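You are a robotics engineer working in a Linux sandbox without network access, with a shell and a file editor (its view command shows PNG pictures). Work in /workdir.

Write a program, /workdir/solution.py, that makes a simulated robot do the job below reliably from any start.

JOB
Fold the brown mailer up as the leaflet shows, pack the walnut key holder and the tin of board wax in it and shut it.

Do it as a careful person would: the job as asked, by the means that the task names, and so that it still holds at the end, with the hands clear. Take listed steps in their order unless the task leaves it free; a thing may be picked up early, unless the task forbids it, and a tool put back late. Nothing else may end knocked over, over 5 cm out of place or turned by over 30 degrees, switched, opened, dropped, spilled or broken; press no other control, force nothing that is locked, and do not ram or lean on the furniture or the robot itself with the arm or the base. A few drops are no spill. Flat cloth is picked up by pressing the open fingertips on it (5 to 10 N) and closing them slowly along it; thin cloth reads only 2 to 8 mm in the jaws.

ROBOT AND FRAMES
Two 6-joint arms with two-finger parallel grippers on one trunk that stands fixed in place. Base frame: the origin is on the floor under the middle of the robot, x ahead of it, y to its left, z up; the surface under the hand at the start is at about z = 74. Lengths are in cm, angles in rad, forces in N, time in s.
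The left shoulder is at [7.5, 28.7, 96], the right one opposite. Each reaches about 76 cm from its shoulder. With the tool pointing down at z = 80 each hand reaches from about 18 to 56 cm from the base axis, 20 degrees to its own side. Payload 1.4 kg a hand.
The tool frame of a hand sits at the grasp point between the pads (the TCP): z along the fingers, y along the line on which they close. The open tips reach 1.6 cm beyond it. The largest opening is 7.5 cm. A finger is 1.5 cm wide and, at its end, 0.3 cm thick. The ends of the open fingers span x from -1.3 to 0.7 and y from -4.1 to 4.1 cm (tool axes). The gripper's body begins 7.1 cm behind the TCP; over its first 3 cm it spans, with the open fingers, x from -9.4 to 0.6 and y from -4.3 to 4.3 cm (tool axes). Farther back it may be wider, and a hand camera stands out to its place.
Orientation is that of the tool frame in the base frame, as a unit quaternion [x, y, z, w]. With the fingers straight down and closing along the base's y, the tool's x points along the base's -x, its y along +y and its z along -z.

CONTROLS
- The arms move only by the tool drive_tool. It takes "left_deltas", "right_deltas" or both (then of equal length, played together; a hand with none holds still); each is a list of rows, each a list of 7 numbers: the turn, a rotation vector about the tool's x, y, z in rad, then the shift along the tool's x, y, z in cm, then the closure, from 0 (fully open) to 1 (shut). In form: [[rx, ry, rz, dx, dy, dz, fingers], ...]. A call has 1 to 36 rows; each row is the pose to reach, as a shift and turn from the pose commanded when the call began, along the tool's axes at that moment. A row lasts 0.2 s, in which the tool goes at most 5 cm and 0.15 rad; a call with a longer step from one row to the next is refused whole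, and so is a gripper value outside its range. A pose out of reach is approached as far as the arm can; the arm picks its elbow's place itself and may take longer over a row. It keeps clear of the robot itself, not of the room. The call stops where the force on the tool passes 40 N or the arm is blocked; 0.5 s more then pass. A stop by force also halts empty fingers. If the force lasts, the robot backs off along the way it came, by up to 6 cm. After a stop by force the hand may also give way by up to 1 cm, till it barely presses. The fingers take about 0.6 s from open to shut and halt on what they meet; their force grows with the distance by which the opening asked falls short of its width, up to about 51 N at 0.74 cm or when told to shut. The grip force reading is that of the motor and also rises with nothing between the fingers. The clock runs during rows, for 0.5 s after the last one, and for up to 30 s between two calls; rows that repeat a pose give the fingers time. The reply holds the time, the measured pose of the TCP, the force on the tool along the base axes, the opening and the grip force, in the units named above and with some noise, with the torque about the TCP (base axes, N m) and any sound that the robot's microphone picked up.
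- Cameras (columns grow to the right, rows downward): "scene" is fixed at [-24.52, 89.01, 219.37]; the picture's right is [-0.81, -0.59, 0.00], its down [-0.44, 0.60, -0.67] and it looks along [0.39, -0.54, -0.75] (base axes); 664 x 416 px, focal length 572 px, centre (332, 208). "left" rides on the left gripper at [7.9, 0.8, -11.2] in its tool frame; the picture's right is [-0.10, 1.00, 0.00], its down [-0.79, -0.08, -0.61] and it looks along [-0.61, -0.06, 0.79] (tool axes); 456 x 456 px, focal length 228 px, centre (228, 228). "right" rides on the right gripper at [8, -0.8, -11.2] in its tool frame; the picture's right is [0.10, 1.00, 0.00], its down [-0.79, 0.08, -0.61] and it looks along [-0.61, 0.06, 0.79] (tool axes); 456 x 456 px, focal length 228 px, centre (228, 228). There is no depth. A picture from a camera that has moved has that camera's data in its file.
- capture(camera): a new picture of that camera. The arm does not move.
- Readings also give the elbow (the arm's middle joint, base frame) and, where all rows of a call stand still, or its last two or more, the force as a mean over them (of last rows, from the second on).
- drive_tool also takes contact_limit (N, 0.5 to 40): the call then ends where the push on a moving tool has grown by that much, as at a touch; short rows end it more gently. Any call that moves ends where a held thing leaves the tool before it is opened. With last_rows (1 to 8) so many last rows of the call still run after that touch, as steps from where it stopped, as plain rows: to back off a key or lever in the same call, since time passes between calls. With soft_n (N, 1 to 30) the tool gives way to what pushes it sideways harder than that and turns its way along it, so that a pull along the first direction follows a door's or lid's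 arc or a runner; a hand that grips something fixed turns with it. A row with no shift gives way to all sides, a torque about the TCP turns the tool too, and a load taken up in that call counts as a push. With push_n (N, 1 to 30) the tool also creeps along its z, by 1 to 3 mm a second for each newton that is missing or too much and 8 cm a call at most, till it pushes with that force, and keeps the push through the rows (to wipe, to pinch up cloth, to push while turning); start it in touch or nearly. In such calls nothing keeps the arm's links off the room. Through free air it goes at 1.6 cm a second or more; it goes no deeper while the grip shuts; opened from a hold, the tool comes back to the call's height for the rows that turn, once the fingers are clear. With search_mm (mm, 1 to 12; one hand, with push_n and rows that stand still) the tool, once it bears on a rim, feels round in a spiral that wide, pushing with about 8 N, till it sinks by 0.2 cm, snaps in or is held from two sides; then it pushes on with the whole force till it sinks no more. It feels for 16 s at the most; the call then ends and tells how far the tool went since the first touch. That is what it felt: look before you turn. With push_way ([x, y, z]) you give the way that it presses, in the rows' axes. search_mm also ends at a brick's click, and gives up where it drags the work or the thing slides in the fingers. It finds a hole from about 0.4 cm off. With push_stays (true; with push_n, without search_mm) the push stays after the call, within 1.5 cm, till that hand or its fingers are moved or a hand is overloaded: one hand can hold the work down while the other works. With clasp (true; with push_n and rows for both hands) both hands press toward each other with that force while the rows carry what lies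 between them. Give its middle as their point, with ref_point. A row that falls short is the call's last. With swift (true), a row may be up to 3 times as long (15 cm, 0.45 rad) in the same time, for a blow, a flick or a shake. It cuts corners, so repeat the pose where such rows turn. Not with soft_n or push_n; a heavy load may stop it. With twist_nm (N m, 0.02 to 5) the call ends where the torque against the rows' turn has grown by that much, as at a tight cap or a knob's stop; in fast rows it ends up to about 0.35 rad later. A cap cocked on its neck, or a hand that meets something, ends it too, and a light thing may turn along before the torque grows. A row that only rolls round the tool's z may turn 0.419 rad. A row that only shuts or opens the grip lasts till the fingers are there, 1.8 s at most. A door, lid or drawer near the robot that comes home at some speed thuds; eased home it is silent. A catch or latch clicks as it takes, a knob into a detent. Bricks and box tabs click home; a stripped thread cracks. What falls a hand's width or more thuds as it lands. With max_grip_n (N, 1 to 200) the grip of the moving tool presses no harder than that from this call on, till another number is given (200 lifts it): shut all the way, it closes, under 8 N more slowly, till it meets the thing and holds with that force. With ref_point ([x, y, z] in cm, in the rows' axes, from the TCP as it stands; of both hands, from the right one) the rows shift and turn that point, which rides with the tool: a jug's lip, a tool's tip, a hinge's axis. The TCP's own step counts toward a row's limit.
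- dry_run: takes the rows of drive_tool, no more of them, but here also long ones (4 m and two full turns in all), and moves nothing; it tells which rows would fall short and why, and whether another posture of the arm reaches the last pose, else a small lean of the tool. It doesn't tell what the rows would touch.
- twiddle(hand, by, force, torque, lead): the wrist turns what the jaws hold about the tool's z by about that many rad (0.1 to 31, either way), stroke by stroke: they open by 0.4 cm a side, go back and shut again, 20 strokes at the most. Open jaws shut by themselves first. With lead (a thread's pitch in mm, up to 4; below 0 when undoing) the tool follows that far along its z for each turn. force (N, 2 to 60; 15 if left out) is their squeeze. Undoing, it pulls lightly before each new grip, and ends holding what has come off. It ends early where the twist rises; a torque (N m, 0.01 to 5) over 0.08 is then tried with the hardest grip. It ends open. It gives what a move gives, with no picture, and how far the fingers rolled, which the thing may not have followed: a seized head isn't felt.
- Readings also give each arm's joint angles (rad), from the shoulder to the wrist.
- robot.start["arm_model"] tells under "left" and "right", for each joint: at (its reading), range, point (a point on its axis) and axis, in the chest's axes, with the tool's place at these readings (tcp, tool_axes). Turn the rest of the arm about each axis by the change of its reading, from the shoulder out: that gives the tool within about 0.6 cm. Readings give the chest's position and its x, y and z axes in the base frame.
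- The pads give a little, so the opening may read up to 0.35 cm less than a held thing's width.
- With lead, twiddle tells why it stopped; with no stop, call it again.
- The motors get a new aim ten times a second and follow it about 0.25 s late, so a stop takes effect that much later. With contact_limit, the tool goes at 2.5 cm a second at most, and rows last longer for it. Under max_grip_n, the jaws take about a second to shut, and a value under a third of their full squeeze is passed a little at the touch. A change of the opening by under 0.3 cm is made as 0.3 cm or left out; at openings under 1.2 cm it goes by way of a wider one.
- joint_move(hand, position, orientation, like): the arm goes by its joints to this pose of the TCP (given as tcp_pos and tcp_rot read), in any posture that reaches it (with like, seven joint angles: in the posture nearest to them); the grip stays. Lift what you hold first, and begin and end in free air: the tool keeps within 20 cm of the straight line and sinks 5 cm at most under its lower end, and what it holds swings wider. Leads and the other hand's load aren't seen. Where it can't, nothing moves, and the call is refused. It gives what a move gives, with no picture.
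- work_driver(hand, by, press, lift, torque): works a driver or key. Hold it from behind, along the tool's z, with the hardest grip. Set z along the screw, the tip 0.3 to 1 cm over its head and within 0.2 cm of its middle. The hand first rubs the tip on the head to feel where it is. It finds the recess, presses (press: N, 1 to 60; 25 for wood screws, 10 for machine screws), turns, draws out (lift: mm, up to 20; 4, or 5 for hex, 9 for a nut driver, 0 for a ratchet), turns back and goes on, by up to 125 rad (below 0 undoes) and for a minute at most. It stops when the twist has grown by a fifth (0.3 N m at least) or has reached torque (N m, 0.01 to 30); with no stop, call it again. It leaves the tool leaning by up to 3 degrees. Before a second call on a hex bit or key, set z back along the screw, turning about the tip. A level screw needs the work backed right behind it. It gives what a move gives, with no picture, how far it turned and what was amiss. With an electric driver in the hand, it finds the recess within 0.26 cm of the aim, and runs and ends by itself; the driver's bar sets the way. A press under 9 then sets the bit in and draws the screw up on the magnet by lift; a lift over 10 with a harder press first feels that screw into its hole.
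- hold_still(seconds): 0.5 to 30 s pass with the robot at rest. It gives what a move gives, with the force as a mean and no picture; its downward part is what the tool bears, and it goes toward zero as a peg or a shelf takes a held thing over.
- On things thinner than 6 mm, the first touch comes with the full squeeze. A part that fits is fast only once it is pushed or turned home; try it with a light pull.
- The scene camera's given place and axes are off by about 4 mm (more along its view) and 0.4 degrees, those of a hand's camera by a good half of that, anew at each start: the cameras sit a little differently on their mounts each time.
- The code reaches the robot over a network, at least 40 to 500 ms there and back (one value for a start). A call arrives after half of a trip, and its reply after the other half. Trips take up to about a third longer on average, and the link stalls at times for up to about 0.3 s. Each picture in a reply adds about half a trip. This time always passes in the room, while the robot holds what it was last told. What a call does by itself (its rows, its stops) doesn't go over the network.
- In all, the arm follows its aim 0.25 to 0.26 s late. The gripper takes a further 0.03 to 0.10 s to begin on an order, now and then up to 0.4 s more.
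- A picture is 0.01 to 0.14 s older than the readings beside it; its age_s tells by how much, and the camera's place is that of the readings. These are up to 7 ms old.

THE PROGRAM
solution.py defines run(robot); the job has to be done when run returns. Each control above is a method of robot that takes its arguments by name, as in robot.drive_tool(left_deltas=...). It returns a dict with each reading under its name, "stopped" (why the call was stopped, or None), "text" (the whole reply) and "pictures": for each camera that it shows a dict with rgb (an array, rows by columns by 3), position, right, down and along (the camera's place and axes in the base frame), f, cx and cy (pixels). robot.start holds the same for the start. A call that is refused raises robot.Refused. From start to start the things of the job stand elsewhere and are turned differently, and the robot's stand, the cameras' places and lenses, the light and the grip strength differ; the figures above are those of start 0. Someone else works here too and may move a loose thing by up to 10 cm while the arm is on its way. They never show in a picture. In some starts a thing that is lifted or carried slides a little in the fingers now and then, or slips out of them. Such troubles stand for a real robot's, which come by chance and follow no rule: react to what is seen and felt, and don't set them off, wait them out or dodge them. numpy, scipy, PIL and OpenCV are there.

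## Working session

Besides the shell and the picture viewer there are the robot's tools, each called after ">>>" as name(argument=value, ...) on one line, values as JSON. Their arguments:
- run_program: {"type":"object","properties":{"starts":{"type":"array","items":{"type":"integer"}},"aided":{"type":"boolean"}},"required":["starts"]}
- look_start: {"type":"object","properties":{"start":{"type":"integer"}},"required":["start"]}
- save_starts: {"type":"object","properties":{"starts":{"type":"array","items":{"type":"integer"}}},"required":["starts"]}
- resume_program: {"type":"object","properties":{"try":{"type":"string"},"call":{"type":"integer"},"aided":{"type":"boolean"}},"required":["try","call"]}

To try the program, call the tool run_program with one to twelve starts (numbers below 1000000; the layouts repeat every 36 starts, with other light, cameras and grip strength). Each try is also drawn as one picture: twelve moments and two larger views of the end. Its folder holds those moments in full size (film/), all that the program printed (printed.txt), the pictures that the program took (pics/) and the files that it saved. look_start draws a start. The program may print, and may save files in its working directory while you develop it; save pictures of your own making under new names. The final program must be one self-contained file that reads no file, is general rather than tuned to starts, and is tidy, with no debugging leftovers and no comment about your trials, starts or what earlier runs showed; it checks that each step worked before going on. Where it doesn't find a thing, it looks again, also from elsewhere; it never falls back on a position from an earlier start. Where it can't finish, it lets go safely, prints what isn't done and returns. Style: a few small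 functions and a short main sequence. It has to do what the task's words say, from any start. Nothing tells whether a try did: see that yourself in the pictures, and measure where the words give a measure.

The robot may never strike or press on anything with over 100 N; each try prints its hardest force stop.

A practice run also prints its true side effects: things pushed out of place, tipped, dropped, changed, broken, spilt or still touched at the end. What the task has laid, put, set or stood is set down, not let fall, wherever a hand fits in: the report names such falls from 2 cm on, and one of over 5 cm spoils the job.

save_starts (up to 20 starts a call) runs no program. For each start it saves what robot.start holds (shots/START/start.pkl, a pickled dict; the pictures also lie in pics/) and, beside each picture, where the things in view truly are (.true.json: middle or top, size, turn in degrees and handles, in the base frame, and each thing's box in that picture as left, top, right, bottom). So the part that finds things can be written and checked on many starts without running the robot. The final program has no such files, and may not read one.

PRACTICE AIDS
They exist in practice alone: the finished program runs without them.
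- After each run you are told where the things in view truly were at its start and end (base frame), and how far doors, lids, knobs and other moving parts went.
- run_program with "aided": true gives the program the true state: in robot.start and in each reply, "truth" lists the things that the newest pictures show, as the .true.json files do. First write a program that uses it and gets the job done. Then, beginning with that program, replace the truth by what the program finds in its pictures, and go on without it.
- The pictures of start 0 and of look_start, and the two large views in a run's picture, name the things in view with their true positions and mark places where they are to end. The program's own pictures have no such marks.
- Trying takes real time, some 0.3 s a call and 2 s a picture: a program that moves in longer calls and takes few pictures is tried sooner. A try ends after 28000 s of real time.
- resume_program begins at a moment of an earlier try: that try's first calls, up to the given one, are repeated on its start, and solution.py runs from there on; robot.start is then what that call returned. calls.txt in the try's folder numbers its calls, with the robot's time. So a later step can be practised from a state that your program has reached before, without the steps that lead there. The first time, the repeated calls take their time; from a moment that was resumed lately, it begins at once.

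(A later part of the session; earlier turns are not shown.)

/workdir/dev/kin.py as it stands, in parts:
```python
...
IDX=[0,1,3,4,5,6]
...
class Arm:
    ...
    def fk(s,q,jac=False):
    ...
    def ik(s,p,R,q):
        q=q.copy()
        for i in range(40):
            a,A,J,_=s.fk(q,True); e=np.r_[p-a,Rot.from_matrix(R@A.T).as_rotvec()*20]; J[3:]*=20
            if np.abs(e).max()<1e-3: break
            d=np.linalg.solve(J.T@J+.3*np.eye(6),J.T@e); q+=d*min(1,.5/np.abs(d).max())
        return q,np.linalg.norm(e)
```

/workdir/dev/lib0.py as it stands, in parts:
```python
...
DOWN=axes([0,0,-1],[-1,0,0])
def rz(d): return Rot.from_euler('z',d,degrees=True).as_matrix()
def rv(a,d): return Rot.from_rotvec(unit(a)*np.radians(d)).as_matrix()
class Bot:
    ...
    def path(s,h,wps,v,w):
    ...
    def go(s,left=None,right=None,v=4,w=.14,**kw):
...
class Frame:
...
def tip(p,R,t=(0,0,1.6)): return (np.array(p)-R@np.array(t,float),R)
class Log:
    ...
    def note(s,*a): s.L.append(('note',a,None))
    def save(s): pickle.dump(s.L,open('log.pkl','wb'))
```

View /workdir/view/a.png

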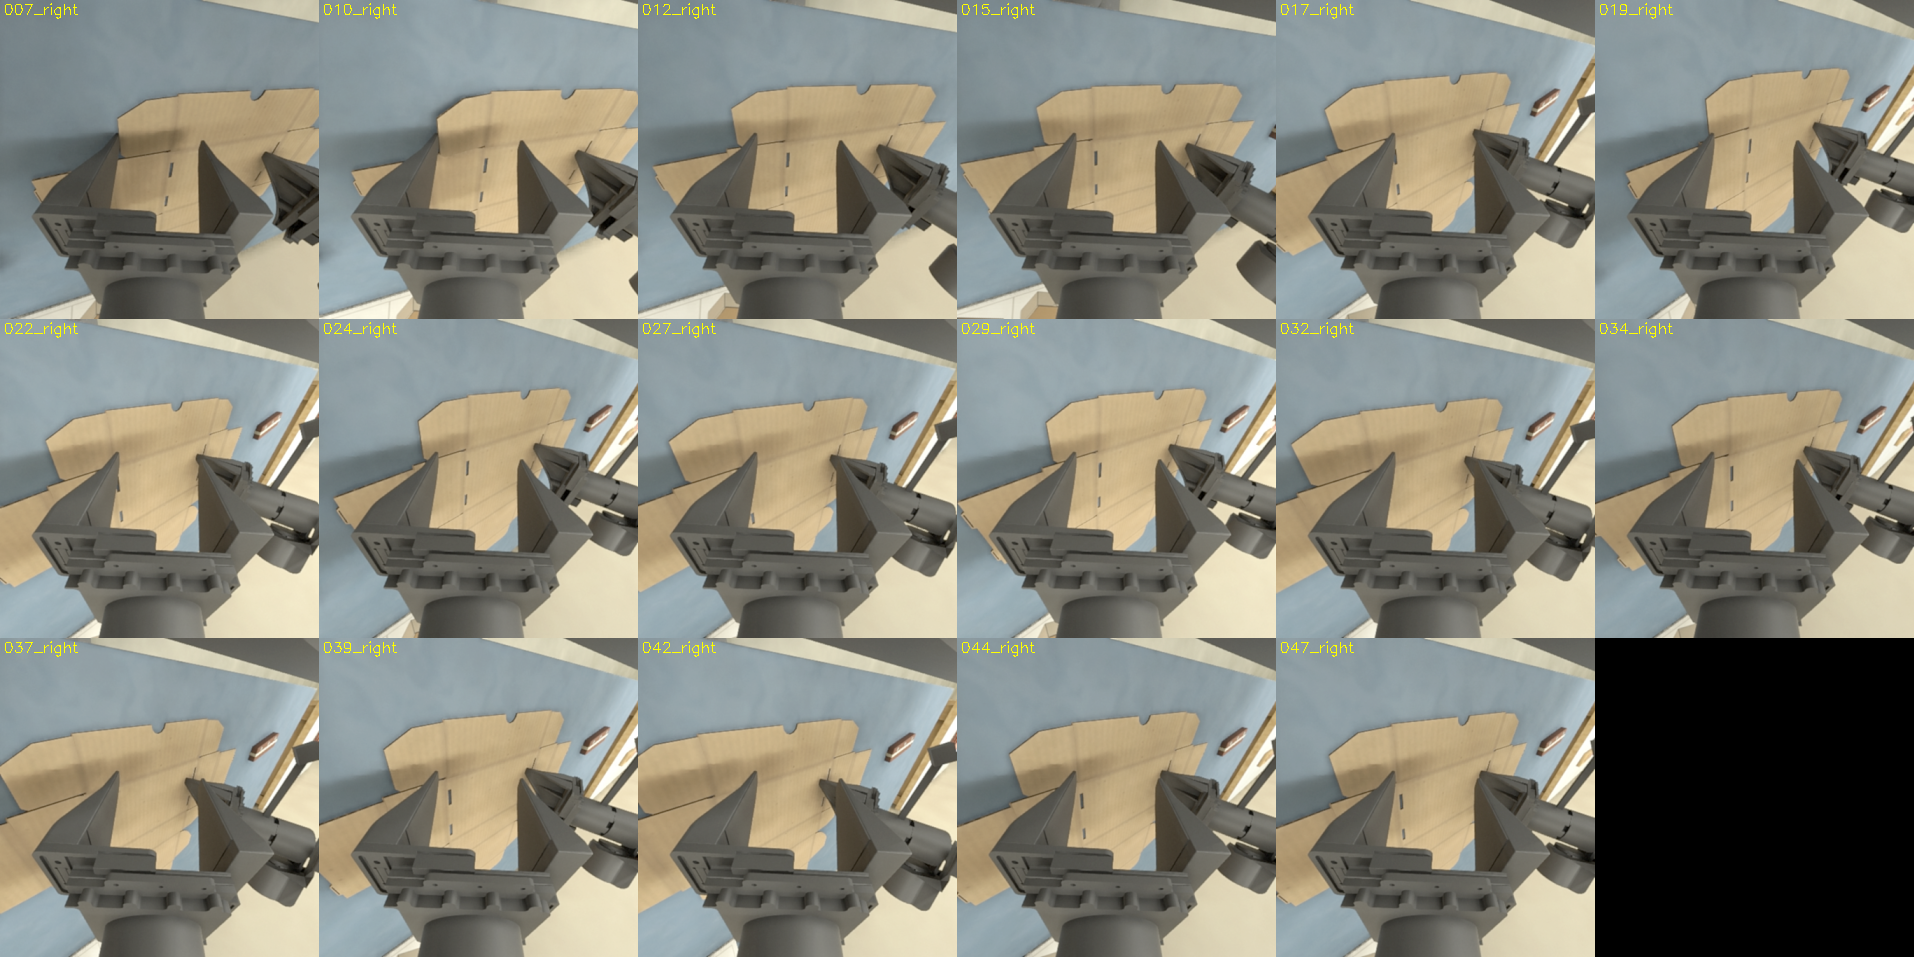

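```bash
cd /workdir; cat dev/lib0.py dev/kin.py > solution.py; cat >> solution.py <<'E'
def run(robot):
    robot=Log(robot); b=Bot(robot); M=Frame(robot.start)
    rng=np.random.default_rng(0)
    for (x,y,R) in ((42,27,DOWN),(30,27,rz(50)@DOWN),(48,27,rv([0,1,0],-20)@DOWN)):
        P={'left':np.array([x,y,74.]),'right':np.array([x+8,-y+6,74.])}
        b.go(**{h:[tip(p+[0,0,8],R)+(1,),tip(p+[0,0,1],R)] for h,p in P.items()})
        b.go(**{h:[tip(p+[0,0,-2.5],R)] for h,p in P.items()},v=1)
        for i in range(14):
            b.go(**{h:[tip(p+rng.normal(size=3)*[1,1,.6]+[0,0,-3],rv(rng.normal(size=3),2)@R),(None,),(None,)] for h,p in P.items()},v=1); robot.note('cmd',dict(b.cmd))
            if i%4==0: robot.capture(camera='right')
        b.go(**{h:[tip(p+[0,0,8],R)] for h,p in P.items()})
    robot.save()
E
cat > dev/an3.py <<'E'
import pickle,numpy as np,sys,glob
sys.path.insert(0,'dev')
from lib0 import *; from kin import *
np.set_printoptions(precision=3)
for f in sorted(glob.glob('runs/01[78]*/log.pkl')):
  L=pickle.load(open(f,'rb'))
  st=L[0][2]
  for h in('left','right'):
    A=Arm(st,h); E=[];T=[]
    for i,(n,k,r) in enumerate(L):
        if n!='note': continue
        r=L[i-1][2]; q=np.array(r[h+'_joint angles'])[IDX]
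        p,R,J,_=A.fk(q,True); qc,_=A.ik(*k[1][h],q); J[:3]/=100
        E.append(qc-q); T.append(-J.T@np.r_[r[h+'_wrist_force'],r[h+'_ft_torque']])
    E,T=map(np.array,(E,T))
    print(h,[ '%.1f/%.2f/%.2f'%(*np.polyfit(E[:,j],T[:,j],1),np.std(T[:,j]-np.polyval(np.polyfit(E[:,j],T[:,j],1),E[:,j]))) for j in range(6)], E.std(0),E.mean(0))
E
```

```text
(no output)
```

>>> run_program(starts=[15], aided=true)

```text
start 15: the program ran to its end; ended at 94 s after 63 calls; force stops 0; side effects: none; picture: runs/017_start15/film.png
truly, at the start (base frame, cm): brown mailer middle [34.7, 0.8, 74.1], turned -89.0 degrees; walnut key holder middle [31.0, 39.1, 74.9], turned -78.0 degrees; brown mailer inside top [35.1, 0.8, 74.3], turned -89.0 degrees; tin of board wax middle [40.9, -32.3, 74.9], turned 20.0 degrees; brown mailer left wall top middle [34.5, 17.3, 74.1], turned to 0.0 degrees (shut 90.0, open 0.0); brown mailer left inner wall middle [34.5, 20.7, 74.1], turned to 0.0 degrees (shut 90.0, open 0.0); brown mailer left outer wall middle [34.5, 13.8, 74.1], turned to -0.0 degrees (shut 90.0, open 0.0); brown mailer left back ear middle [43.5, 13.0, 74.1], turned to 0.0 degrees (shut 90.0, open 0.0); brown mailer left front ear middle [25.6, 12.8, 74.1], turned to -0.0 degrees (shut 90.0, open 0.0); brown mailer right outer wall middle [34.8, -12.2, 74.1], turned to -0.0 degrees (shut 90.0, open 0.0); brown mailer right front ear middle [25.9, -11.4, 74.1], turned to -0.0 degrees (shut 90.0, open 0.0); brown mailer right wall top middle [34.8, -15.7, 74.1], turned to 0.0 degrees (shut 90.0, open 0.0); brown mailer right inner wall middle [34.9, -19.1, 74.1], turned to 0.0 degrees (shut 90.0, open 0.0); brown mailer left lid wing middle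 [52.6, 12.0, 74.1], turned to 0.0 degrees (shut 90.0, open 0.0); brown mailer right back ear middle [43.7, -11.2, 74.1], turned to 0.0 degrees (shut 90.0, open 0.0); brown mailer back wall middle [43.7, 0.9, 74.1], turned to -0.0 degrees (shut 90.0, open 0.0)
truly, at the end (base frame, cm): brown mailer middle [34.7, 0.8, 74.2], turned -89.0 degrees; walnut key holder middle [31.0, 39.1, 74.9], turned -78.0 degrees; brown mailer inside top [35.1, 0.8, 74.3], turned -89.0 degrees; tin of board wax middle [40.9, -32.3, 74.9], turned 20.0 degrees; brown mailer right lid wing middle [52.8, -10.1, 74.1], turned to 0.0 degrees (shut 90.0, open 0.0); brown mailer left inner wall middle [34.5, 20.7, 74.2], turned to -0.0 degrees (shut 90.0, open 0.0); brown mailer left back ear middle [43.5, 13.0, 74.2], turned to 0.0 degrees (shut 90.0, open 0.0); brown mailer right back ear middle [43.7, -11.3, 74.2], turned to 0.0 degrees (shut 90.0, open 0.0); brown mailer left wall top middle [34.5, 17.3, 74.2], turned to -0.0 degrees (shut 90.0, open 0.0); brown mailer left lid wing middle [52.6, 12.0, 74.2], turned to 0.0 degrees (shut 90.0, open 0.0); brown mailer left outer wall middle [34.5, 13.8, 74.2], turned to 0.0 degrees (shut 90.0, open 0.0); mailer leaflet middle [71.3, -36.1, 87.3], turned -105.0 degrees; brown mailer right inner wall middle [34.9, -19.1, 74.2], turned to 0.0 degrees (shut 90.0, open 0.0); brown mailer right wall top middle [34.8, -15.7, 74.2], turned to -0.0 degrees (shut 90.0, open 0.0); brown mailer lid middle [52.6, 0.9, 74.1], turned to 0.0 degrees (shut 90.0, open 0.0); brown mailer right outer wall middle [34.8, -12.2, 74.2], turned to 0.0 degrees (shut 90.0, open 0.0)
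truly, parts that move: brown mailer left wall top turns from 90 (shut) to 0 (open) degrees: 0 at the start, 0 to 0 on the way, -0 at the end; brown mailer left inner wall turns from 90 (shut) to 0 (open) degrees: 0 at the start, 0 to 0 on the way, -0 at the end; brown mailer left outer wall turns from 90 (shut) to 0 (open) degrees: -0 at the start, -0 to -0 on the way, 0 at the end; brown mailer left back ear turns from 90 (shut) to 0 (open) degrees: 0 at the start, 0 to 0 on the way, 0 at the end; brown mailer left front ear turns from 90 (shut) to 0 (open) degrees: -0 at the start, -0 to -0 on the way, 0 at the end; brown mailer right outer wall turns from 90 (shut) to 0 (open) degrees: -0 at the start, -0 to -0 on the way, 0 at the end; brown mailer right front ear turns from 90 (shut) to 0 (open) degrees: -0 at the start, -0 to -0 on the way, -0 at the end; brown mailer right wall top turns from 90 (shut) to 0 (open) degrees: 0 at the start, 0 to 0 on the way, -0 at the end
```

```bash
cd /workdir; python3 dev/an3.py
```

```text
left ['57.1/0.03/0.26', '63.9/0.86/0.92', '72.0/0.30/0.40', '11.4/0.22/0.46', '10.1/-0.04/0.17', '6.1/0.02/0.05'] [0.012 0.019 0.015 0.037 0.023 0.015] [ 0.004  0.074  0.024 -0.107  0.016  0.003]
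right ['64.9/0.03/0.32', '63.1/0.98/1.24', '72.0/0.39/0.55', '11.1/0.05/0.70', '11.4/-0.07/0.19', '7.0/0.02/0.06'] [0.012 0.018 0.018 0.044 0.032 0.013] [ 0.001  0.064  0.021 -0.076 -0.009 -0.   ]
```

```bash
cd /workdir; ls; ls dev; cat dev/lib0.py; cat dev/kin.py; cat solution.py | tail -80
```

```text
dev
pics
runs
shots
solution.py
start0
view
an1.py
an2.py
an3.py
geo.py
griprect.py
kin.py
leaf.py
lib0.py
mont.py
mp.py
rect.py
summ.py
import numpy as np, cv2, time, pickle
from scipy.spatial.transform import Rotation as Rot, Slerp
np.set_printoptions(precision=2, suppress=True, linewidth=200)
def unit(v): v=np.asarray(v,float); return v/np.linalg.norm(v)
def axes(z,x):
    z=unit(z); x=np.asarray(x,float); x=unit(x-z*(x@z)); return np.column_stack([x,np.cross(z,x),z])
DOWN=axes([0,0,-1],[-1,0,0])
def rz(d): return Rot.from_euler('z',d,degrees=True).as_matrix()
def rv(a,d): return Rot.from_rotvec(unit(a)*np.radians(d)).as_matrix()
class Bot:
    def __init__(s,robot):
        s.r=robot; s.last=robot.start; s.cmd={}; s.g={}
        for h in('left','right'):
            s.cmd[h]=s.pose(h); s.g[h]=float(np.clip(1-s.last[h+'_grip_width']/7.5,0,1))
    def pose(s,h): return np.array(s.last[h+'_tcp_pos']),Rot.from_quat(s.last[h+'_tcp_rot']).as_matrix()
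    def path(s,h,wps,v,w):
        p,R=s.cmd[h]; g=s.g[h]; out=[]
        for wp in wps:
            p2=p if wp[0] is None else np.array(wp[0],float); R2=R if len(wp)<2 or wp[1] is None else wp[1]; g2=g if len(wp)<3 else wp[2]
            r=Rot.from_matrix(R.T@R2).as_rotvec()
            n=int(max(1,np.ceil(np.linalg.norm(p2-p)/v),np.ceil(np.linalg.norm(r)/w)))
            for i in range(1,n+1): out.append((p+(p2-p)*i/n,R@Rot.from_rotvec(r*i/n).as_matrix(),g2))
            p,R,g=p2,R2,g2
        return out
    def go(s,left=None,right=None,v=4,w=.14,**kw):
        P={h:s.path(h,x,v,w) for h,x in(('left',left),('right',right)) if x is not None}
        n=max(len(x) for x in P.values())
        for h in P: P[h]+= [P[h][-1]]*(n-len(P[h]))
        for i in range(0,n,36):
            a={}
            for h in P:
                p0,R0=s.cmd[h]
                a[h+'_deltas']=[[*map(float,Rot.from_matrix(R0.T@R).as_rotvec()),*map(float,R0.T@(p-p0)),float(g)] for p,R,g in P[h][i:i+36]]
            s.last=s.r.drive_tool(**a,**kw)
            for h in P:
                e=P[h][i:i+36][-1]; s.cmd[h]=e[:2]; s.g[h]=e[2]
            if 'out of reach' in s.last['text']: print([l for l in s.last['text'].split('\n') if 'out of reach' in l])
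            if s.last['stopped']:
                print('STOP',s.last['stopped'])
                for h in P: s.cmd[h]=s.pose(h)
                break
        return s.last
    def show(s,h,tag=''):
        p,R=s.pose(h); c,C=s.cmd[h]
        print(tag,h,'t',s.last['t'],'p',p,'err',p-c,'rerr',np.degrees(Rot.from_matrix(R@C.T).as_rotvec()),'F',s.last[h+'_wrist_force'],'w',s.last[h+'_grip_width'],'q',np.array(s.last[h+'_joint angles']))
SH={'front wall':'F','back wall':'B','left front ear':'LFe','right front ear':'RFe','left back ear':'LBe','right back ear':'RBe','left outer wall':'Lo','left wall top':'Lt','left inner wall':'Li','right outer wall':'Ro','right wall top':'Rt','right inner wall':'Ri','lid':'lid','left lid wing':'Lw','right lid wing':'Rw','tuck flap':'tuck'}
def angs(r):
    T={t['name']:t for t in r['truth']}
    m=T.get('brown mailer',{})
    return f"M{m.get('centre')} {m.get('yaw')} "+' '.join(f"{v}={T['brown mailer '+k]['now']:.0f}" for k,v in SH.items() if 'brown mailer '+k in T and abs(T['brown mailer '+k]['now'])>0.6)
class Frame:
    def __init__(s,r):
        m=[t for t in r['truth'] if t['name']=='brown mailer'][0]
        s.o=np.array([*m['centre'][:2],74.]); s.R=rz(m['yaw'])
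    def p(s,*q): return s.o+s.R@np.array(q,float)
    def d(s,*q): return s.R@np.array(q,float)
def tip(p,R,t=(0,0,1.6)): return (np.array(p)-R@np.array(t,float),R)
class Log:
    def __init__(s,robot): s.r=robot; s.start=robot.start; s.Refused=robot.Refused; s.L=[('start',{},robot.start)]
    def __getattr__(s,n):
        def f(**k):
            r=getattr(s.r,n)(**k); s.L.append((n,k,r)); return r
        return f
    def note(s,*a): s.L.append(('note',a,None))
    def save(s): pickle.dump(s.L,open('log.pkl','wb'))
import numpy as np
from scipy.spatial.transform import Rotation as Rot
IDX=[0,1,3,4,5,6]
def skew(a): return np.array([[0,-a[2],a[1]],[a[2],0,-a[0]],[-a[1],a[0],0]])
def expm(a,t):
    K=skew(a); return np.eye(3)+np.sin(t)*K+(1-np.cos(t))*K@K
class Arm:
    def __init__(s,start,h):
        m=start['arm_model'][h]; c=np.array(start['chest position'])
        s.q0=np.array(m['at'])[IDX]; s.rng=np.array(m['range'])[IDX]; s.pt=np.array(m['point'])[IDX]+c
        s.ax=np.array(m['axis'])[IDX]; s.ax/=np.linalg.norm(s.ax,axis=1)[:,None]
        s.p0=np.array(m['tcp'])+c; s.R0=Rot.from_matrix(np.array(m['tool_axes']).T).as_matrix()
    def fk(s,q,jac=False):
        R=np.eye(3);t=np.zeros(3);A=[];P=[]
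        for a,p,d in zip(s.ax,s.pt,q-s.q0):
            A.append(R@a);P.append(R@p+t)
            E=expm(a,d); t=t+R@(p-E@p); R=R@E
        p=R@s.p0+t;R=R@s.R0
        if not jac: return p,R
        A=np.array(A);P=np.array(P)
        return p,R,np.vstack([np.cross(A,p-P).T,A.T]),P
    def ik(s,p,R,q):
        q=q.copy()
        for i in range(40):
            a,A,J,_=s.fk(q,True); e=np.r_[p-a,Rot.from_matrix(R@A.T).as_rotvec()*20]; J[3:]*=20
            if np.abs(e).max()<1e-3: break
            d=np.linalg.solve(J.T@J+.3*np.eye(6),J.T@e); q+=d*min(1,.5/np.abs(d).max())
        return q,np.linalg.norm(e)
        P={h:s.path(h,x,v,w) for h,x in(('left',left),('right',right)) if x is not None}
        n=max(len(x) for x in P.values())
        for h in P: P[h]+= [P[h][-1]]*(n-len(P[h]))
        for i in range(0,n,36):
            a={}
            for h in P:
                p0,R0=s.cmd[h]
                a[h+'_deltas']=[[*map(float,Rot.from_matrix(R0.T@R).as_rotvec()),*map(float,R0.T@(p-p0)),float(g)] for p,R,g in P[h][i:i+36]]
            s.last=s.r.drive_tool(**a,**kw)
            for h in P:
                e=P[h][i:i+36][-1]; s.cmd[h]=e[:2]; s.g[h]=e[2]
            if 'out of reach' in s.last['text']: print([l for l in s.last['text'].split('\n') if 'out of reach' in l])
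            if s.last['stopped']:
                print('STOP',s.last['stopped'])
                for h in P: s.cmd[h]=s.pose(h)
                break
        return s.last
    def show(s,h,tag=''):
        p,R=s.pose(h); c,C=s.cmd[h]
        print(tag,h,'t',s.last['t'],'p',p,'err',p-c,'rerr',np.degrees(Rot.from_matrix(R@C.T).as_rotvec()),'F',s.last[h+'_wrist_force'],'w',s.last[h+'_grip_width'],'q',np.array(s.last[h+'_joint angles']))
SH={'front wall':'F','back wall':'B','left front ear':'LFe','right front ear':'RFe','left back ear':'LBe','right back ear':'RBe','left outer wall':'Lo','left wall top':'Lt','left inner wall':'Li','right outer wall':'Ro','right wall top':'Rt','right inner wall':'Ri','lid':'lid','left lid wing':'Lw','right lid wing':'Rw','tuck flap':'tuck'}
def angs(r):
    T={t['name']:t for t in r['truth']}
    m=T.get('brown mailer',{})
    return f"M{m.get('centre')} {m.get('yaw')} "+' '.join(f"{v}={T['brown mailer '+k]['now']:.0f}" for k,v in SH.items() if 'brown mailer '+k in T and abs(T['brown mailer '+k]['now'])>0.6)
class Frame:
    def __init__(s,r):
        m=[t for t in r['truth'] if t['name']=='brown mailer'][0]
        s.o=np.array([*m['centre'][:2],74.]); s.R=rz(m['yaw'])
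    def p(s,*q): return s.o+s.R@np.array(q,float)
    def d(s,*q): return s.R@np.array(q,float)
def tip(p,R,t=(0,0,1.6)): return (np.array(p)-R@np.array(t,float),R)
class Log:
    def __init__(s,robot): s.r=robot; s.start=robot.start; s.Refused=robot.Refused; s.L=[('start',{},robot.start)]
    def __getattr__(s,n):
        def f(**k):
            r=getattr(s.r,n)(**k); s.L.append((n,k,r)); return r
        return f
    def note(s,*a): s.L.append(('note',a,None))
    def save(s): pickle.dump(s.L,open('log.pkl','wb'))
import numpy as np
from scipy.spatial.transform import Rotation as Rot
IDX=[0,1,3,4,5,6]
def skew(a): return np.array([[0,-a[2],a[1]],[a[2],0,-a[0]],[-a[1],a[0],0]])
def expm(a,t):
    K=skew(a); return np.eye(3)+np.sin(t)*K+(1-np.cos(t))*K@K
class Arm:
    def __init__(s,start,h):
        m=start['arm_model'][h]; c=np.array(start['chest position'])
        s.q0=np.array(m['at'])[IDX]; s.rng=np.array(m['range'])[IDX]; s.pt=np.array(m['point'])[IDX]+c
        s.ax=np.array(m['axis'])[IDX]; s.ax/=np.linalg.norm(s.ax,axis=1)[:,None]
        s.p0=np.array(m['tcp'])+c; s.R0=Rot.from_matrix(np.array(m['tool_axes']).T).as_matrix()
    def fk(s,q,jac=False):
        R=np.eye(3);t=np.zeros(3);A=[];P=[]
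        for a,p,d in zip(s.ax,s.pt,q-s.q0):
            A.append(R@a);P.append(R@p+t)
            E=expm(a,d); t=t+R@(p-E@p); R=R@E
        p=R@s.p0+t;R=R@s.R0
        if not jac: return p,R
        A=np.array(A);P=np.array(P)
        return p,R,np.vstack([np.cross(A,p-P).T,A.T]),P
    def ik(s,p,R,q):
        q=q.copy()
        for i in range(40):
            a,A,J,_=s.fk(q,True); e=np.r_[p-a,Rot.from_matrix(R@A.T).as_rotvec()*20]; J[3:]*=20
            if np.abs(e).max()<1e-3: break
            d=np.linalg.solve(J.T@J+.3*np.eye(6),J.T@e); q+=d*min(1,.5/np.abs(d).max())
        return q,np.linalg.norm(e)
def run(robot):
    robot=Log(robot); b=Bot(robot); M=Frame(robot.start)
    rng=np.random.default_rng(0)
    for (x,y,R) in ((42,27,DOWN),(30,27,rz(50)@DOWN),(48,27,rv([0,1,0],-20)@DOWN)):
        P={'left':np.array([x,y,74.]),'right':np.array([x+8,-y+6,74.])}
        b.go(**{h:[tip(p+[0,0,8],R)+(1,),tip(p+[0,0,1],R)] for h,p in P.items()})
        b.go(**{h:[tip(p+[0,0,-2.5],R)] for h,p in P.items()},v=1)
        for i in range(14):
            b.go(**{h:[tip(p+rng.normal(size=3)*[1,1,.6]+[0,0,-3],rv(rng.normal(size=3),2)@R),(None,),(None,)] for h,p in P.items()},v=1); robot.note('cmd',dict(b.cmd))
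            if i%4==0: robot.capture(camera='right')
        b.go(**{h:[tip(p+[0,0,8],R)] for h,p in P.items()})
    robot.save()
```

View /workdir/start0/pics/000_scene.png

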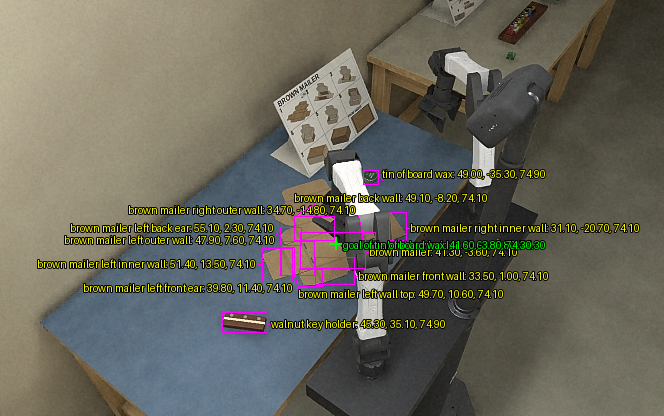

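```bash
cd /workdir; ls runs; ls runs/016* runs/015* | head -40; cat dev/summ.py; python3 dev/summ.py 2>/dev/null | head -40; cat dev/mp.py; cat dev/rect.py
```

```text
002_start1
004_start15
005_start15
006_start28
007_start15
008_start15
009_start15
010_start9
011_start9
012_start9
013_start9
014_start9
015_start9
016_start15
017_start15
runs/015_start9:
calls.txt
film
film.png
pics
printed.txt
solution.py

runs/016_start15:
calls.txt
film
film.png
pics
printed.txt
solution.py
import json,pickle,numpy as np,glob
for s in range(36):
    T={}
    for c in ['scene','left','right']:
        for t in json.load(open(f'shots/{s}/pics/000_{c}.true.json'))['things']: T[t['name']]=t
    st=pickle.load(open(f'shots/{s}/start.pkl','rb'))
    m=T.get('brown mailer',{})
    print(s,'M',m.get('centre'),m.get('size'),m.get('yaw'),'K',*[T.get('walnut key holder',{}).get(k) for k in('centre','size','yaw')],'T',*[T.get('tin of board wax',{}).get(k) for k in('centre','size')],'cam',st['pictures']['scene']['position'].round(),st['pictures']['scene']['f'],st['chest position'], [k for k in T if not k.startswith('brown mailer') and k not in('walnut key holder','tin of board wax')])
0 M [41.3, -3.6, 74.1] [19.6, 11.8, 0.3] -121.0 K [45.3, 35.1, 74.9] [12.0, 4.2, 1.8] 28.0 T [49.0, -35.3, 74.9] [5.4, 5.4, 1.8] cam [-25.  89. 219.] 571.5 [0.0, -0.0, 96.0] []
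1 M [41.1, 0.3, 74.1] [19.6, 11.8, 0.3] -66.0 K [58.2, 36.4, 74.9] [12.0, 4.2, 1.8] -121.0 T [60.0, -17.2, 74.9] [5.4, 5.4, 1.8] cam [ 34. -73. 166.] 442.6 [-0.01, -0.0, 96.0] []
2 M [41.0, 0.6, 74.1] [19.6, 11.8, 0.3] -40.0 K [28.5, 39.8, 74.9] [12.0, 4.2, 1.8] -21.0 T [39.4, -27.8, 74.9] [5.4, 5.4, 1.8] cam [ 19.  -6. 186.] 487.0 [-0.01, 0.01, 96.0] []
3 M [42.6, 10.3, 74.1] [19.6, 11.8, 0.3] -34.0 K [40.0, 39.8, 74.9] [12.0, 4.2, 1.8] 6.0 T [54.6, -17.8, 74.9] [5.4, 5.4, 1.8] cam [-32. -77. 227.] 571.5 [0.01, 0.01, 95.99] ['mailer leaflet']
4 M [39.7, 12.4, 74.1] [19.6, 11.8, 0.3] -84.0 K [53.1, 37.9, 74.9] [12.0, 4.2, 1.8] -33.0 T [27.1, -22.9, 74.9] [5.4, 5.4, 1.8] cam [ -0.  -1. 188.] 529.5 [-0.01, 0.0, 96.0] []
5 M [39.5, 19.5, 74.1] [19.6, 11.8, 0.3] -85.0 K [22.4, 40.7, 74.9] [12.0, 4.2, 1.8] -7.0 T [34.6, -20.8, 74.9] [5.4, 5.4, 1.8] cam [  10. -111.  169.] 571.5 [-0.01, -0.01, 96.01] []
6 M [34.1, 23.3, 74.1] [19.6, 11.8, 0.3] -55.0 K [36.2, 57.5, 74.9] [12.0, 4.2, 1.8] -48.0 T [34.4, -6.8, 74.9] [5.4, 5.4, 1.8] cam [  9.  24. 185.] 552.2 [0.02, -0.0, 96.0] []
7 M [41.4, -1.8, 74.1] [19.6, 11.8, 0.3] -100.0 K [31.0, 38.3, 74.9] [12.0, 4.2, 1.8] -26.0 T [41.7, -32.4, 74.9] [5.4, 5.4, 1.8] cam [ -31. -170.  234.] 571.5 [0.01, 0.01, 95.99] []
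8 M [32.4, -5.2, 74.1] [19.6, 11.8, 0.3] -80.0 K [33.5, 43.6, 74.9] [12.0, 4.2, 1.8] -9.0 T [51.5, -41.3, 74.9] [5.4, 5.4, 1.8] cam [ 11. -91. 148.] 562.4 [-0.02, -0.0, 96.0] []
9 M [44.8, 1.3, 74.1] [19.6, 11.8, 0.3] -76.0 K [42.8, 35.0, 74.9] [12.0, 4.2, 1.8] 156.0 T [42.3, -29.7, 74.9] [5.4, 5.4, 1.8] cam [-45.  73. 217.] 571.5 [-0.0, 0.0, 96.01] []
10 M [47.2, -4.5, 74.1] [19.6, 11.8, 0.3] 47.0 K [47.4, 33.0, 74.9] [12.0, 4.2, 1.8] -123.0 T [46.5, -28.8, 74.9] [5.4, 5.4, 1.8] cam [-46.  53. 172.] 571.5 [0.0, -0.0, 95.99] []
11 M [36.2, 3.1, 74.1] [19.6, 11.8, 0.3] -121.0 K [43.7, 39.9, 74.9] [12.0, 4.2, 1.8] 14.0 T [37.6, -20.8, 74.9] [5.4, 5.4, 1.8] cam [ -3.  25. 216.] 571.5 [0.0, 0.01, 96.01] []
12 M [47.9, 13.6, 74.1] [19.6, 11.8, 0.3] -132.0 K [35.7, 39.2, 74.9] [12.0, 4.2, 1.8] 177.0 T [42.4, -16.0, 74.9] [5.4, 5.4, 1.8] cam [ 20.  67. 160.] 408.8 [0.01, 0.01, 96.01] []
13 M [30.8, -7.2, 74.1] [19.6, 11.8, 0.3] -114.0 K [30.7, 25.4, 74.9] [12.0, 4.2, 1.8] 128.0 T [27.4, -44.7, 74.9] [5.4, 5.4, 1.8] cam [  4. -84. 156.] 545.6 [0.02, -0.0, 96.01] []
14 M [35.8, 4.6, 74.1] [19.6, 11.8, 0.3] -177.0 K [30.5, 25.9, 74.9] [12.0, 4.2, 1.8] 51.0 T [52.5, -23.7, 74.9] [5.4, 5.4, 1.8] cam [ -36. -146.  179.] 571.5 [0.01, 0.01, 95.99] []
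15 M [34.7, 0.8, 74.1] [19.6, 11.8, 0.3] -89.0 K [31.0, 39.1, 74.9] [12.0, 4.2, 1.8] -78.0 T [40.9, -32.3, 74.9] [5.4, 5.4, 1.8] cam [  1. -78. 145.] 555.7 [0.0, 0.0, 95.99] []
16 M [33.1, 2.2, 74.1] [19.6, 11.8, 0.3] -147.0 K [33.5, 36.1, 74.9] [12.0, 4.2, 1.8] 116.0 T [29.8, -29.8, 74.9] [5.4, 5.4, 1.8] cam [  9. -86. 159.] 568.5 [-0.01, 0.0, 96.01] []
17 M [38.8, -5.7, 74.1] [19.6, 11.8, 0.3] -56.0 K [27.9, 38.8, 74.9] [12.0, 4.2, 1.8] -165.0 T [30.9, -29.1, 74.9] [5.4, 5.4, 1.8] cam [-29. -54. 147.] 478.0 [0.0, -0.01, 96.01] []
18 M [43.0, 17.6, 74.1] [19.6, 11.8, 0.3] -138.0 K [43.2, 40.7, 74.9] [12.0, 4.2, 1.8] 60.0 T [42.7, -20.5, 74.9] [5.4, 5.4, 1.8] cam [ 40. -75. 156.] 492.5 [-0.01, -0.01, 95.99] []
19 M [47.0, 11.9, 74.1] [19.6, 11.8, 0.3] -161.0 K [34.2, 48.8, 74.9] [12.0, 4.2, 1.8] -27.0 T [37.1, -19.5, 74.9] [5.4, 5.4, 1.8] cam [ 17. -52. 173.] 571.5 [-0.0, 0.01, 96.02] []
20 M [39.0, 6.9, 74.1] [19.6, 11.8, 0.3] -25.0 K [55.2, 44.9, 74.9] [12.0, 4.2, 1.8] 35.0 T [41.6, -16.8, 74.9] [5.4, 5.4, 1.8] cam [ 29. -82. 163.] 430.6 [-0.0, 0.0, 95.99] []
21 M [45.2, 4.4, 74.1] [19.6, 11.8, 0.3] 102.0 K [40.9, 31.3, 74.9] [12.0, 4.2, 1.8] -176.0 T [48.1, -31.6, 74.9] [5.4, 5.4, 1.8] cam [ 17. -25. 192.] 467.2 [0.02, 0.02, 96.0] []
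22 M [39.6, 0.8, 74.1] [19.6, 11.8, 0.3] -126.0 K [26.7, 23.1, 74.9] [12.0, 4.2, 1.8] 60.0 T [43.2, -27.9, 74.9] [5.4, 5.4, 1.8] cam [-16. -76. 197.] 571.5 [-0.01, -0.01, 96.02] []
23 M [31.5, -2.2, 74.1] [19.6, 11.8, 0.3] -109.0 K [32.7, 28.0, 74.9] [12.0, 4.2, 1.8] -130.0 T [46.1, -27.6, 74.9] [5.4, 5.4, 1.8] cam [  7. -96. 145.] 571.5 [-0.01, -0.01, 96.0] ['mailer leaflet']
24 M [44.2, 2.5, 74.1] [19.6, 11.8, 0.3] -168.0 K [42.1, 30.3, 74.9] [12.0, 4.2, 1.8] -112.0 T [40.4, -43.5, 74.9] [5.4, 5.4, 1.8] cam [   7. -130.  219.] 571.5 [-0.0, 0.03, 96.0] []
25 M [48.5, 8.3, 74.1] [19.6, 11.8, 0.3] 13.0 K [44.9, 52.6, 74.9] [12.0, 4.2, 1.8] -152.0 T [53.9, -15.1, 74.9] [5.4, 5.4, 1.8] cam [-98. 117. 233.] 571.5 [-0.01, -0.0, 95.99] ['mailer leaflet']
26 M [46.7, 15.5, 74.1] [19.6, 11.8, 0.3] -121.0 K [58.9, 50.6, 74.9] [12.0, 4.2, 1.8] -27.0 T [54.7, -20.1, 74.9] [5.4, 5.4, 1.8] cam [  8.  65. 166.] 370.0 [0.01, -0.0, 96.0] []
27 M [36.9, 6.8, 74.1] [19.6, 11.8, 0.3] 0.0 K [39.9, 43.6, 74.9] [12.0, 4.2, 1.8] 96.0 T [39.4, -25.7, 74.9] [5.4, 5.4, 1.8] cam [  9. -74. 143.] 564.4 [-0.01, -0.02, 95.99] []
28 M [41.1, 14.3, 74.1] [19.6, 11.8, 0.3] -55.0 K [54.1, 43.4, 74.9] [12.0, 4.2, 1.8] 155.0 T [54.0, -17.9, 74.9] [5.4, 5.4, 1.8] cam [ 26. -62. 167.] 463.9 [-0.0, 0.02, 96.01] []
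29 M [39.6, -4.0, 74.1] [19.6, 11.8, 0.3] 158.0 K [25.1, 30.6, 74.9] [12.0, 4.2, 1.8] -58.0 T [28.4, -39.0, 74.9] [5.4, 5.4, 1.8] cam [  6. -97. 141.] 555.1 [0.01, -0.0, 95.99] []
30 M [32.4, -1.3, 74.1] [19.6, 11.8, 0.3] -48.0 K [30.5, 27.0, 74.9] [12.0, 4.2, 1.8] -12.0 T [30.7, -27.6, 74.9] [5.4, 5.4, 1.8] cam [-37. -80. 223.] 571.5 [0.0, -0.02, 96.0] []
31 M [37.6, -8.2, 74.1] [19.6, 11.8, 0.3] -47.0 K [26.2, 29.8, 74.9] [12.0, 4.2, 1.8] -52.0 T [38.3, -35.0, 74.9] [5.4, 5.4, 1.8] cam [ 11.  76. 144.] 498.7 [0.0, -0.01, 96.0] []
32 M [49.2, 22.3, 74.1] [19.6, 11.8, 0.3] 165.0 K [45.7, 43.5, 74.9] [12.0, 4.2, 1.8] 172.0 T [28.1, -6.8, 74.9] [5.4, 5.4, 1.8] cam [ 12.  65. 174.] 453.2 [-0.01, 0.0, 96.0] []
33 M [36.1, 10.6, 74.1] [19.6, 11.8, 0.3] -107.0 K [45.8, 49.0, 74.9] [12.0, 4.2, 1.8] 167.0 T [23.8, -29.0, 74.9] [5.4, 5.4, 1.8] cam [-89. -72. 192.] 571.5 [-0.02, -0.0, 95.99] []
34 M [47.0, 6.1, 74.1] [19.6, 11.8, 0.3] -175.0 K [49.7, 27.9, 74.9] [12.0, 4.2, 1.8] -142.0 T [31.4, -37.3, 74.9] [5.4, 5.4, 1.8] cam [ 32. -86. 167.] 432.2 [0.01, 0.01, 95.98] []
35 M [48.5, 2.9, 74.1] [19.6, 11.8, 0.3] -160.0 K [38.9, 29.3, 74.9] [12.0, 4.2, 1.8] -158.0 T [33.3, -31.9, 74.9] [5.4, 5.4, 1.8] cam [ -1.  87. 169.] 571.5 [-0.01, -0.02, 95.98] []
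import sys,glob,cv2,numpy as np,os
# usage: mp.py run pattern cols scale [from to]
def montage(fs,cols,sc,out='view/a.png',gam=1.0,crop=None):
    ims=[]
    for f in fs:
        im=cv2.imread(f)
        if crop: im=im[crop[1]:crop[3],crop[0]:crop[2]]
        im=(255*(im/255.)**gam).astype(np.uint8)
        im=cv2.resize(im,None,fx=sc,fy=sc,interpolation=cv2.INTER_CUBIC if sc>1 else cv2.INTER_AREA)
        cv2.putText(im,os.path.basename(f)[:-4],(3,14),0,.5,(0,255,255),1); ims.append(im)
    h=max(i.shape[0] for i in ims);w=max(i.shape[1] for i in ims)
    ims=[cv2.copyMakeBorder(i,0,h-i.shape[0],0,w-i.shape[1],0) for i in ims]
    while len(ims)%cols: ims.append(ims[0]*0)
    cv2.imwrite(out,np.vstack([np.hstack(ims[i:i+cols]) for i in range(0,len(ims),cols)]))
if __name__=='__main__':
    import argparse
    a=argparse.ArgumentParser();a.add_argument('run');a.add_argument('pat');a.add_argument('-c',type=int,default=4);a.add_argument('-s',type=float,default=1);a.add_argument('-g',type=float,default=1);a.add_argument('-r',default=':');a.add_argument('-k',default=None);a.add_argument('-o',default='view/a.png');a.add_argument('-n',default=None)
    a=a.parse_args()
    d=sorted(glob.glob(f'runs/{a.run}*'))[-1]
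    fs=sorted(glob.glob(f'{d}/pics/*{a.pat}*.png')) if '/' not in a.pat else sorted(glob.glob(f'{d}/{a.pat}*.png'))
    if a.n: lo,hi=map(int,a.n.split(':')); fs=[f for f in fs if lo<=int(os.path.basename(f).split('_')[0])<=hi]
    fs=eval('fs['+a.r+']')
    montage(fs,a.c,a.s,a.o,a.g,[int(x) for x in a.k.split(',')] if a.k else None); print(len(fs))
import json,pickle,numpy as np,cv2,sys
def truth(s):
    T={}
    for c in ['scene','left','right']:
        for t in json.load(open(f'shots/{s}/pics/000_{c}.true.json'))['things']: T[t['name']]=t
    return T
def proj(p,P):
    d=P-p['position']; z=d@p['along']
    return np.stack([p['cx']+p['f']*(d@p['right'])/z,p['cy']+p['f']*(d@p['down'])/z],-1)
def rect(p,o,yaw,sc=20,ur=(-26,26),vr=(-15,32),z=74.3):
    a=np.radians(yaw);u=np.array([np.cos(a),np.sin(a),0]);v=np.array([-np.sin(a),np.cos(a),0])
    U,V=np.meshgrid(np.arange(ur[0],ur[1],1/sc),np.arange(vr[1],vr[0],-1/sc))
    P=np.array([o[0],o[1],z])+U[...,None]*u+V[...,None]*v
    q=proj(p,P).astype(np.float32)-0.5
    return cv2.remap(p['rgb'][:,:,::-1].copy(),q[...,0],q[...,1],cv2.INTER_CUBIC)
if __name__=='__main__':
    ims=[]
    for s in (6,28,29,13):
        st=pickle.load(open(f'shots/{s}/start.pkl','rb'));m=truth(s)['brown mailer']
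        im=rect(st['pictures']['scene'],m['centre'],m['yaw'],sc=18)
        for g in range(-25,26,5):
            x=int((g+26)*18);cv2.line(im,(x,0),(x,8),(0,0,255),1);cv2.putText(im,str(g),(x-8,22),0,.4,(0,255,255))
        for g in range(-15,32,5):
            y=int((32-g)*18);cv2.line(im,(0,y),(8,y),(0,0,255),1);cv2.putText(im,str(g),(10,y+4),0,.4,(0,255,255))
        ims.append(im)
    cv2.imwrite('view/a.png',np.vstack([np.hstack(ims[:2]),np.hstack(ims[2:])]))
```

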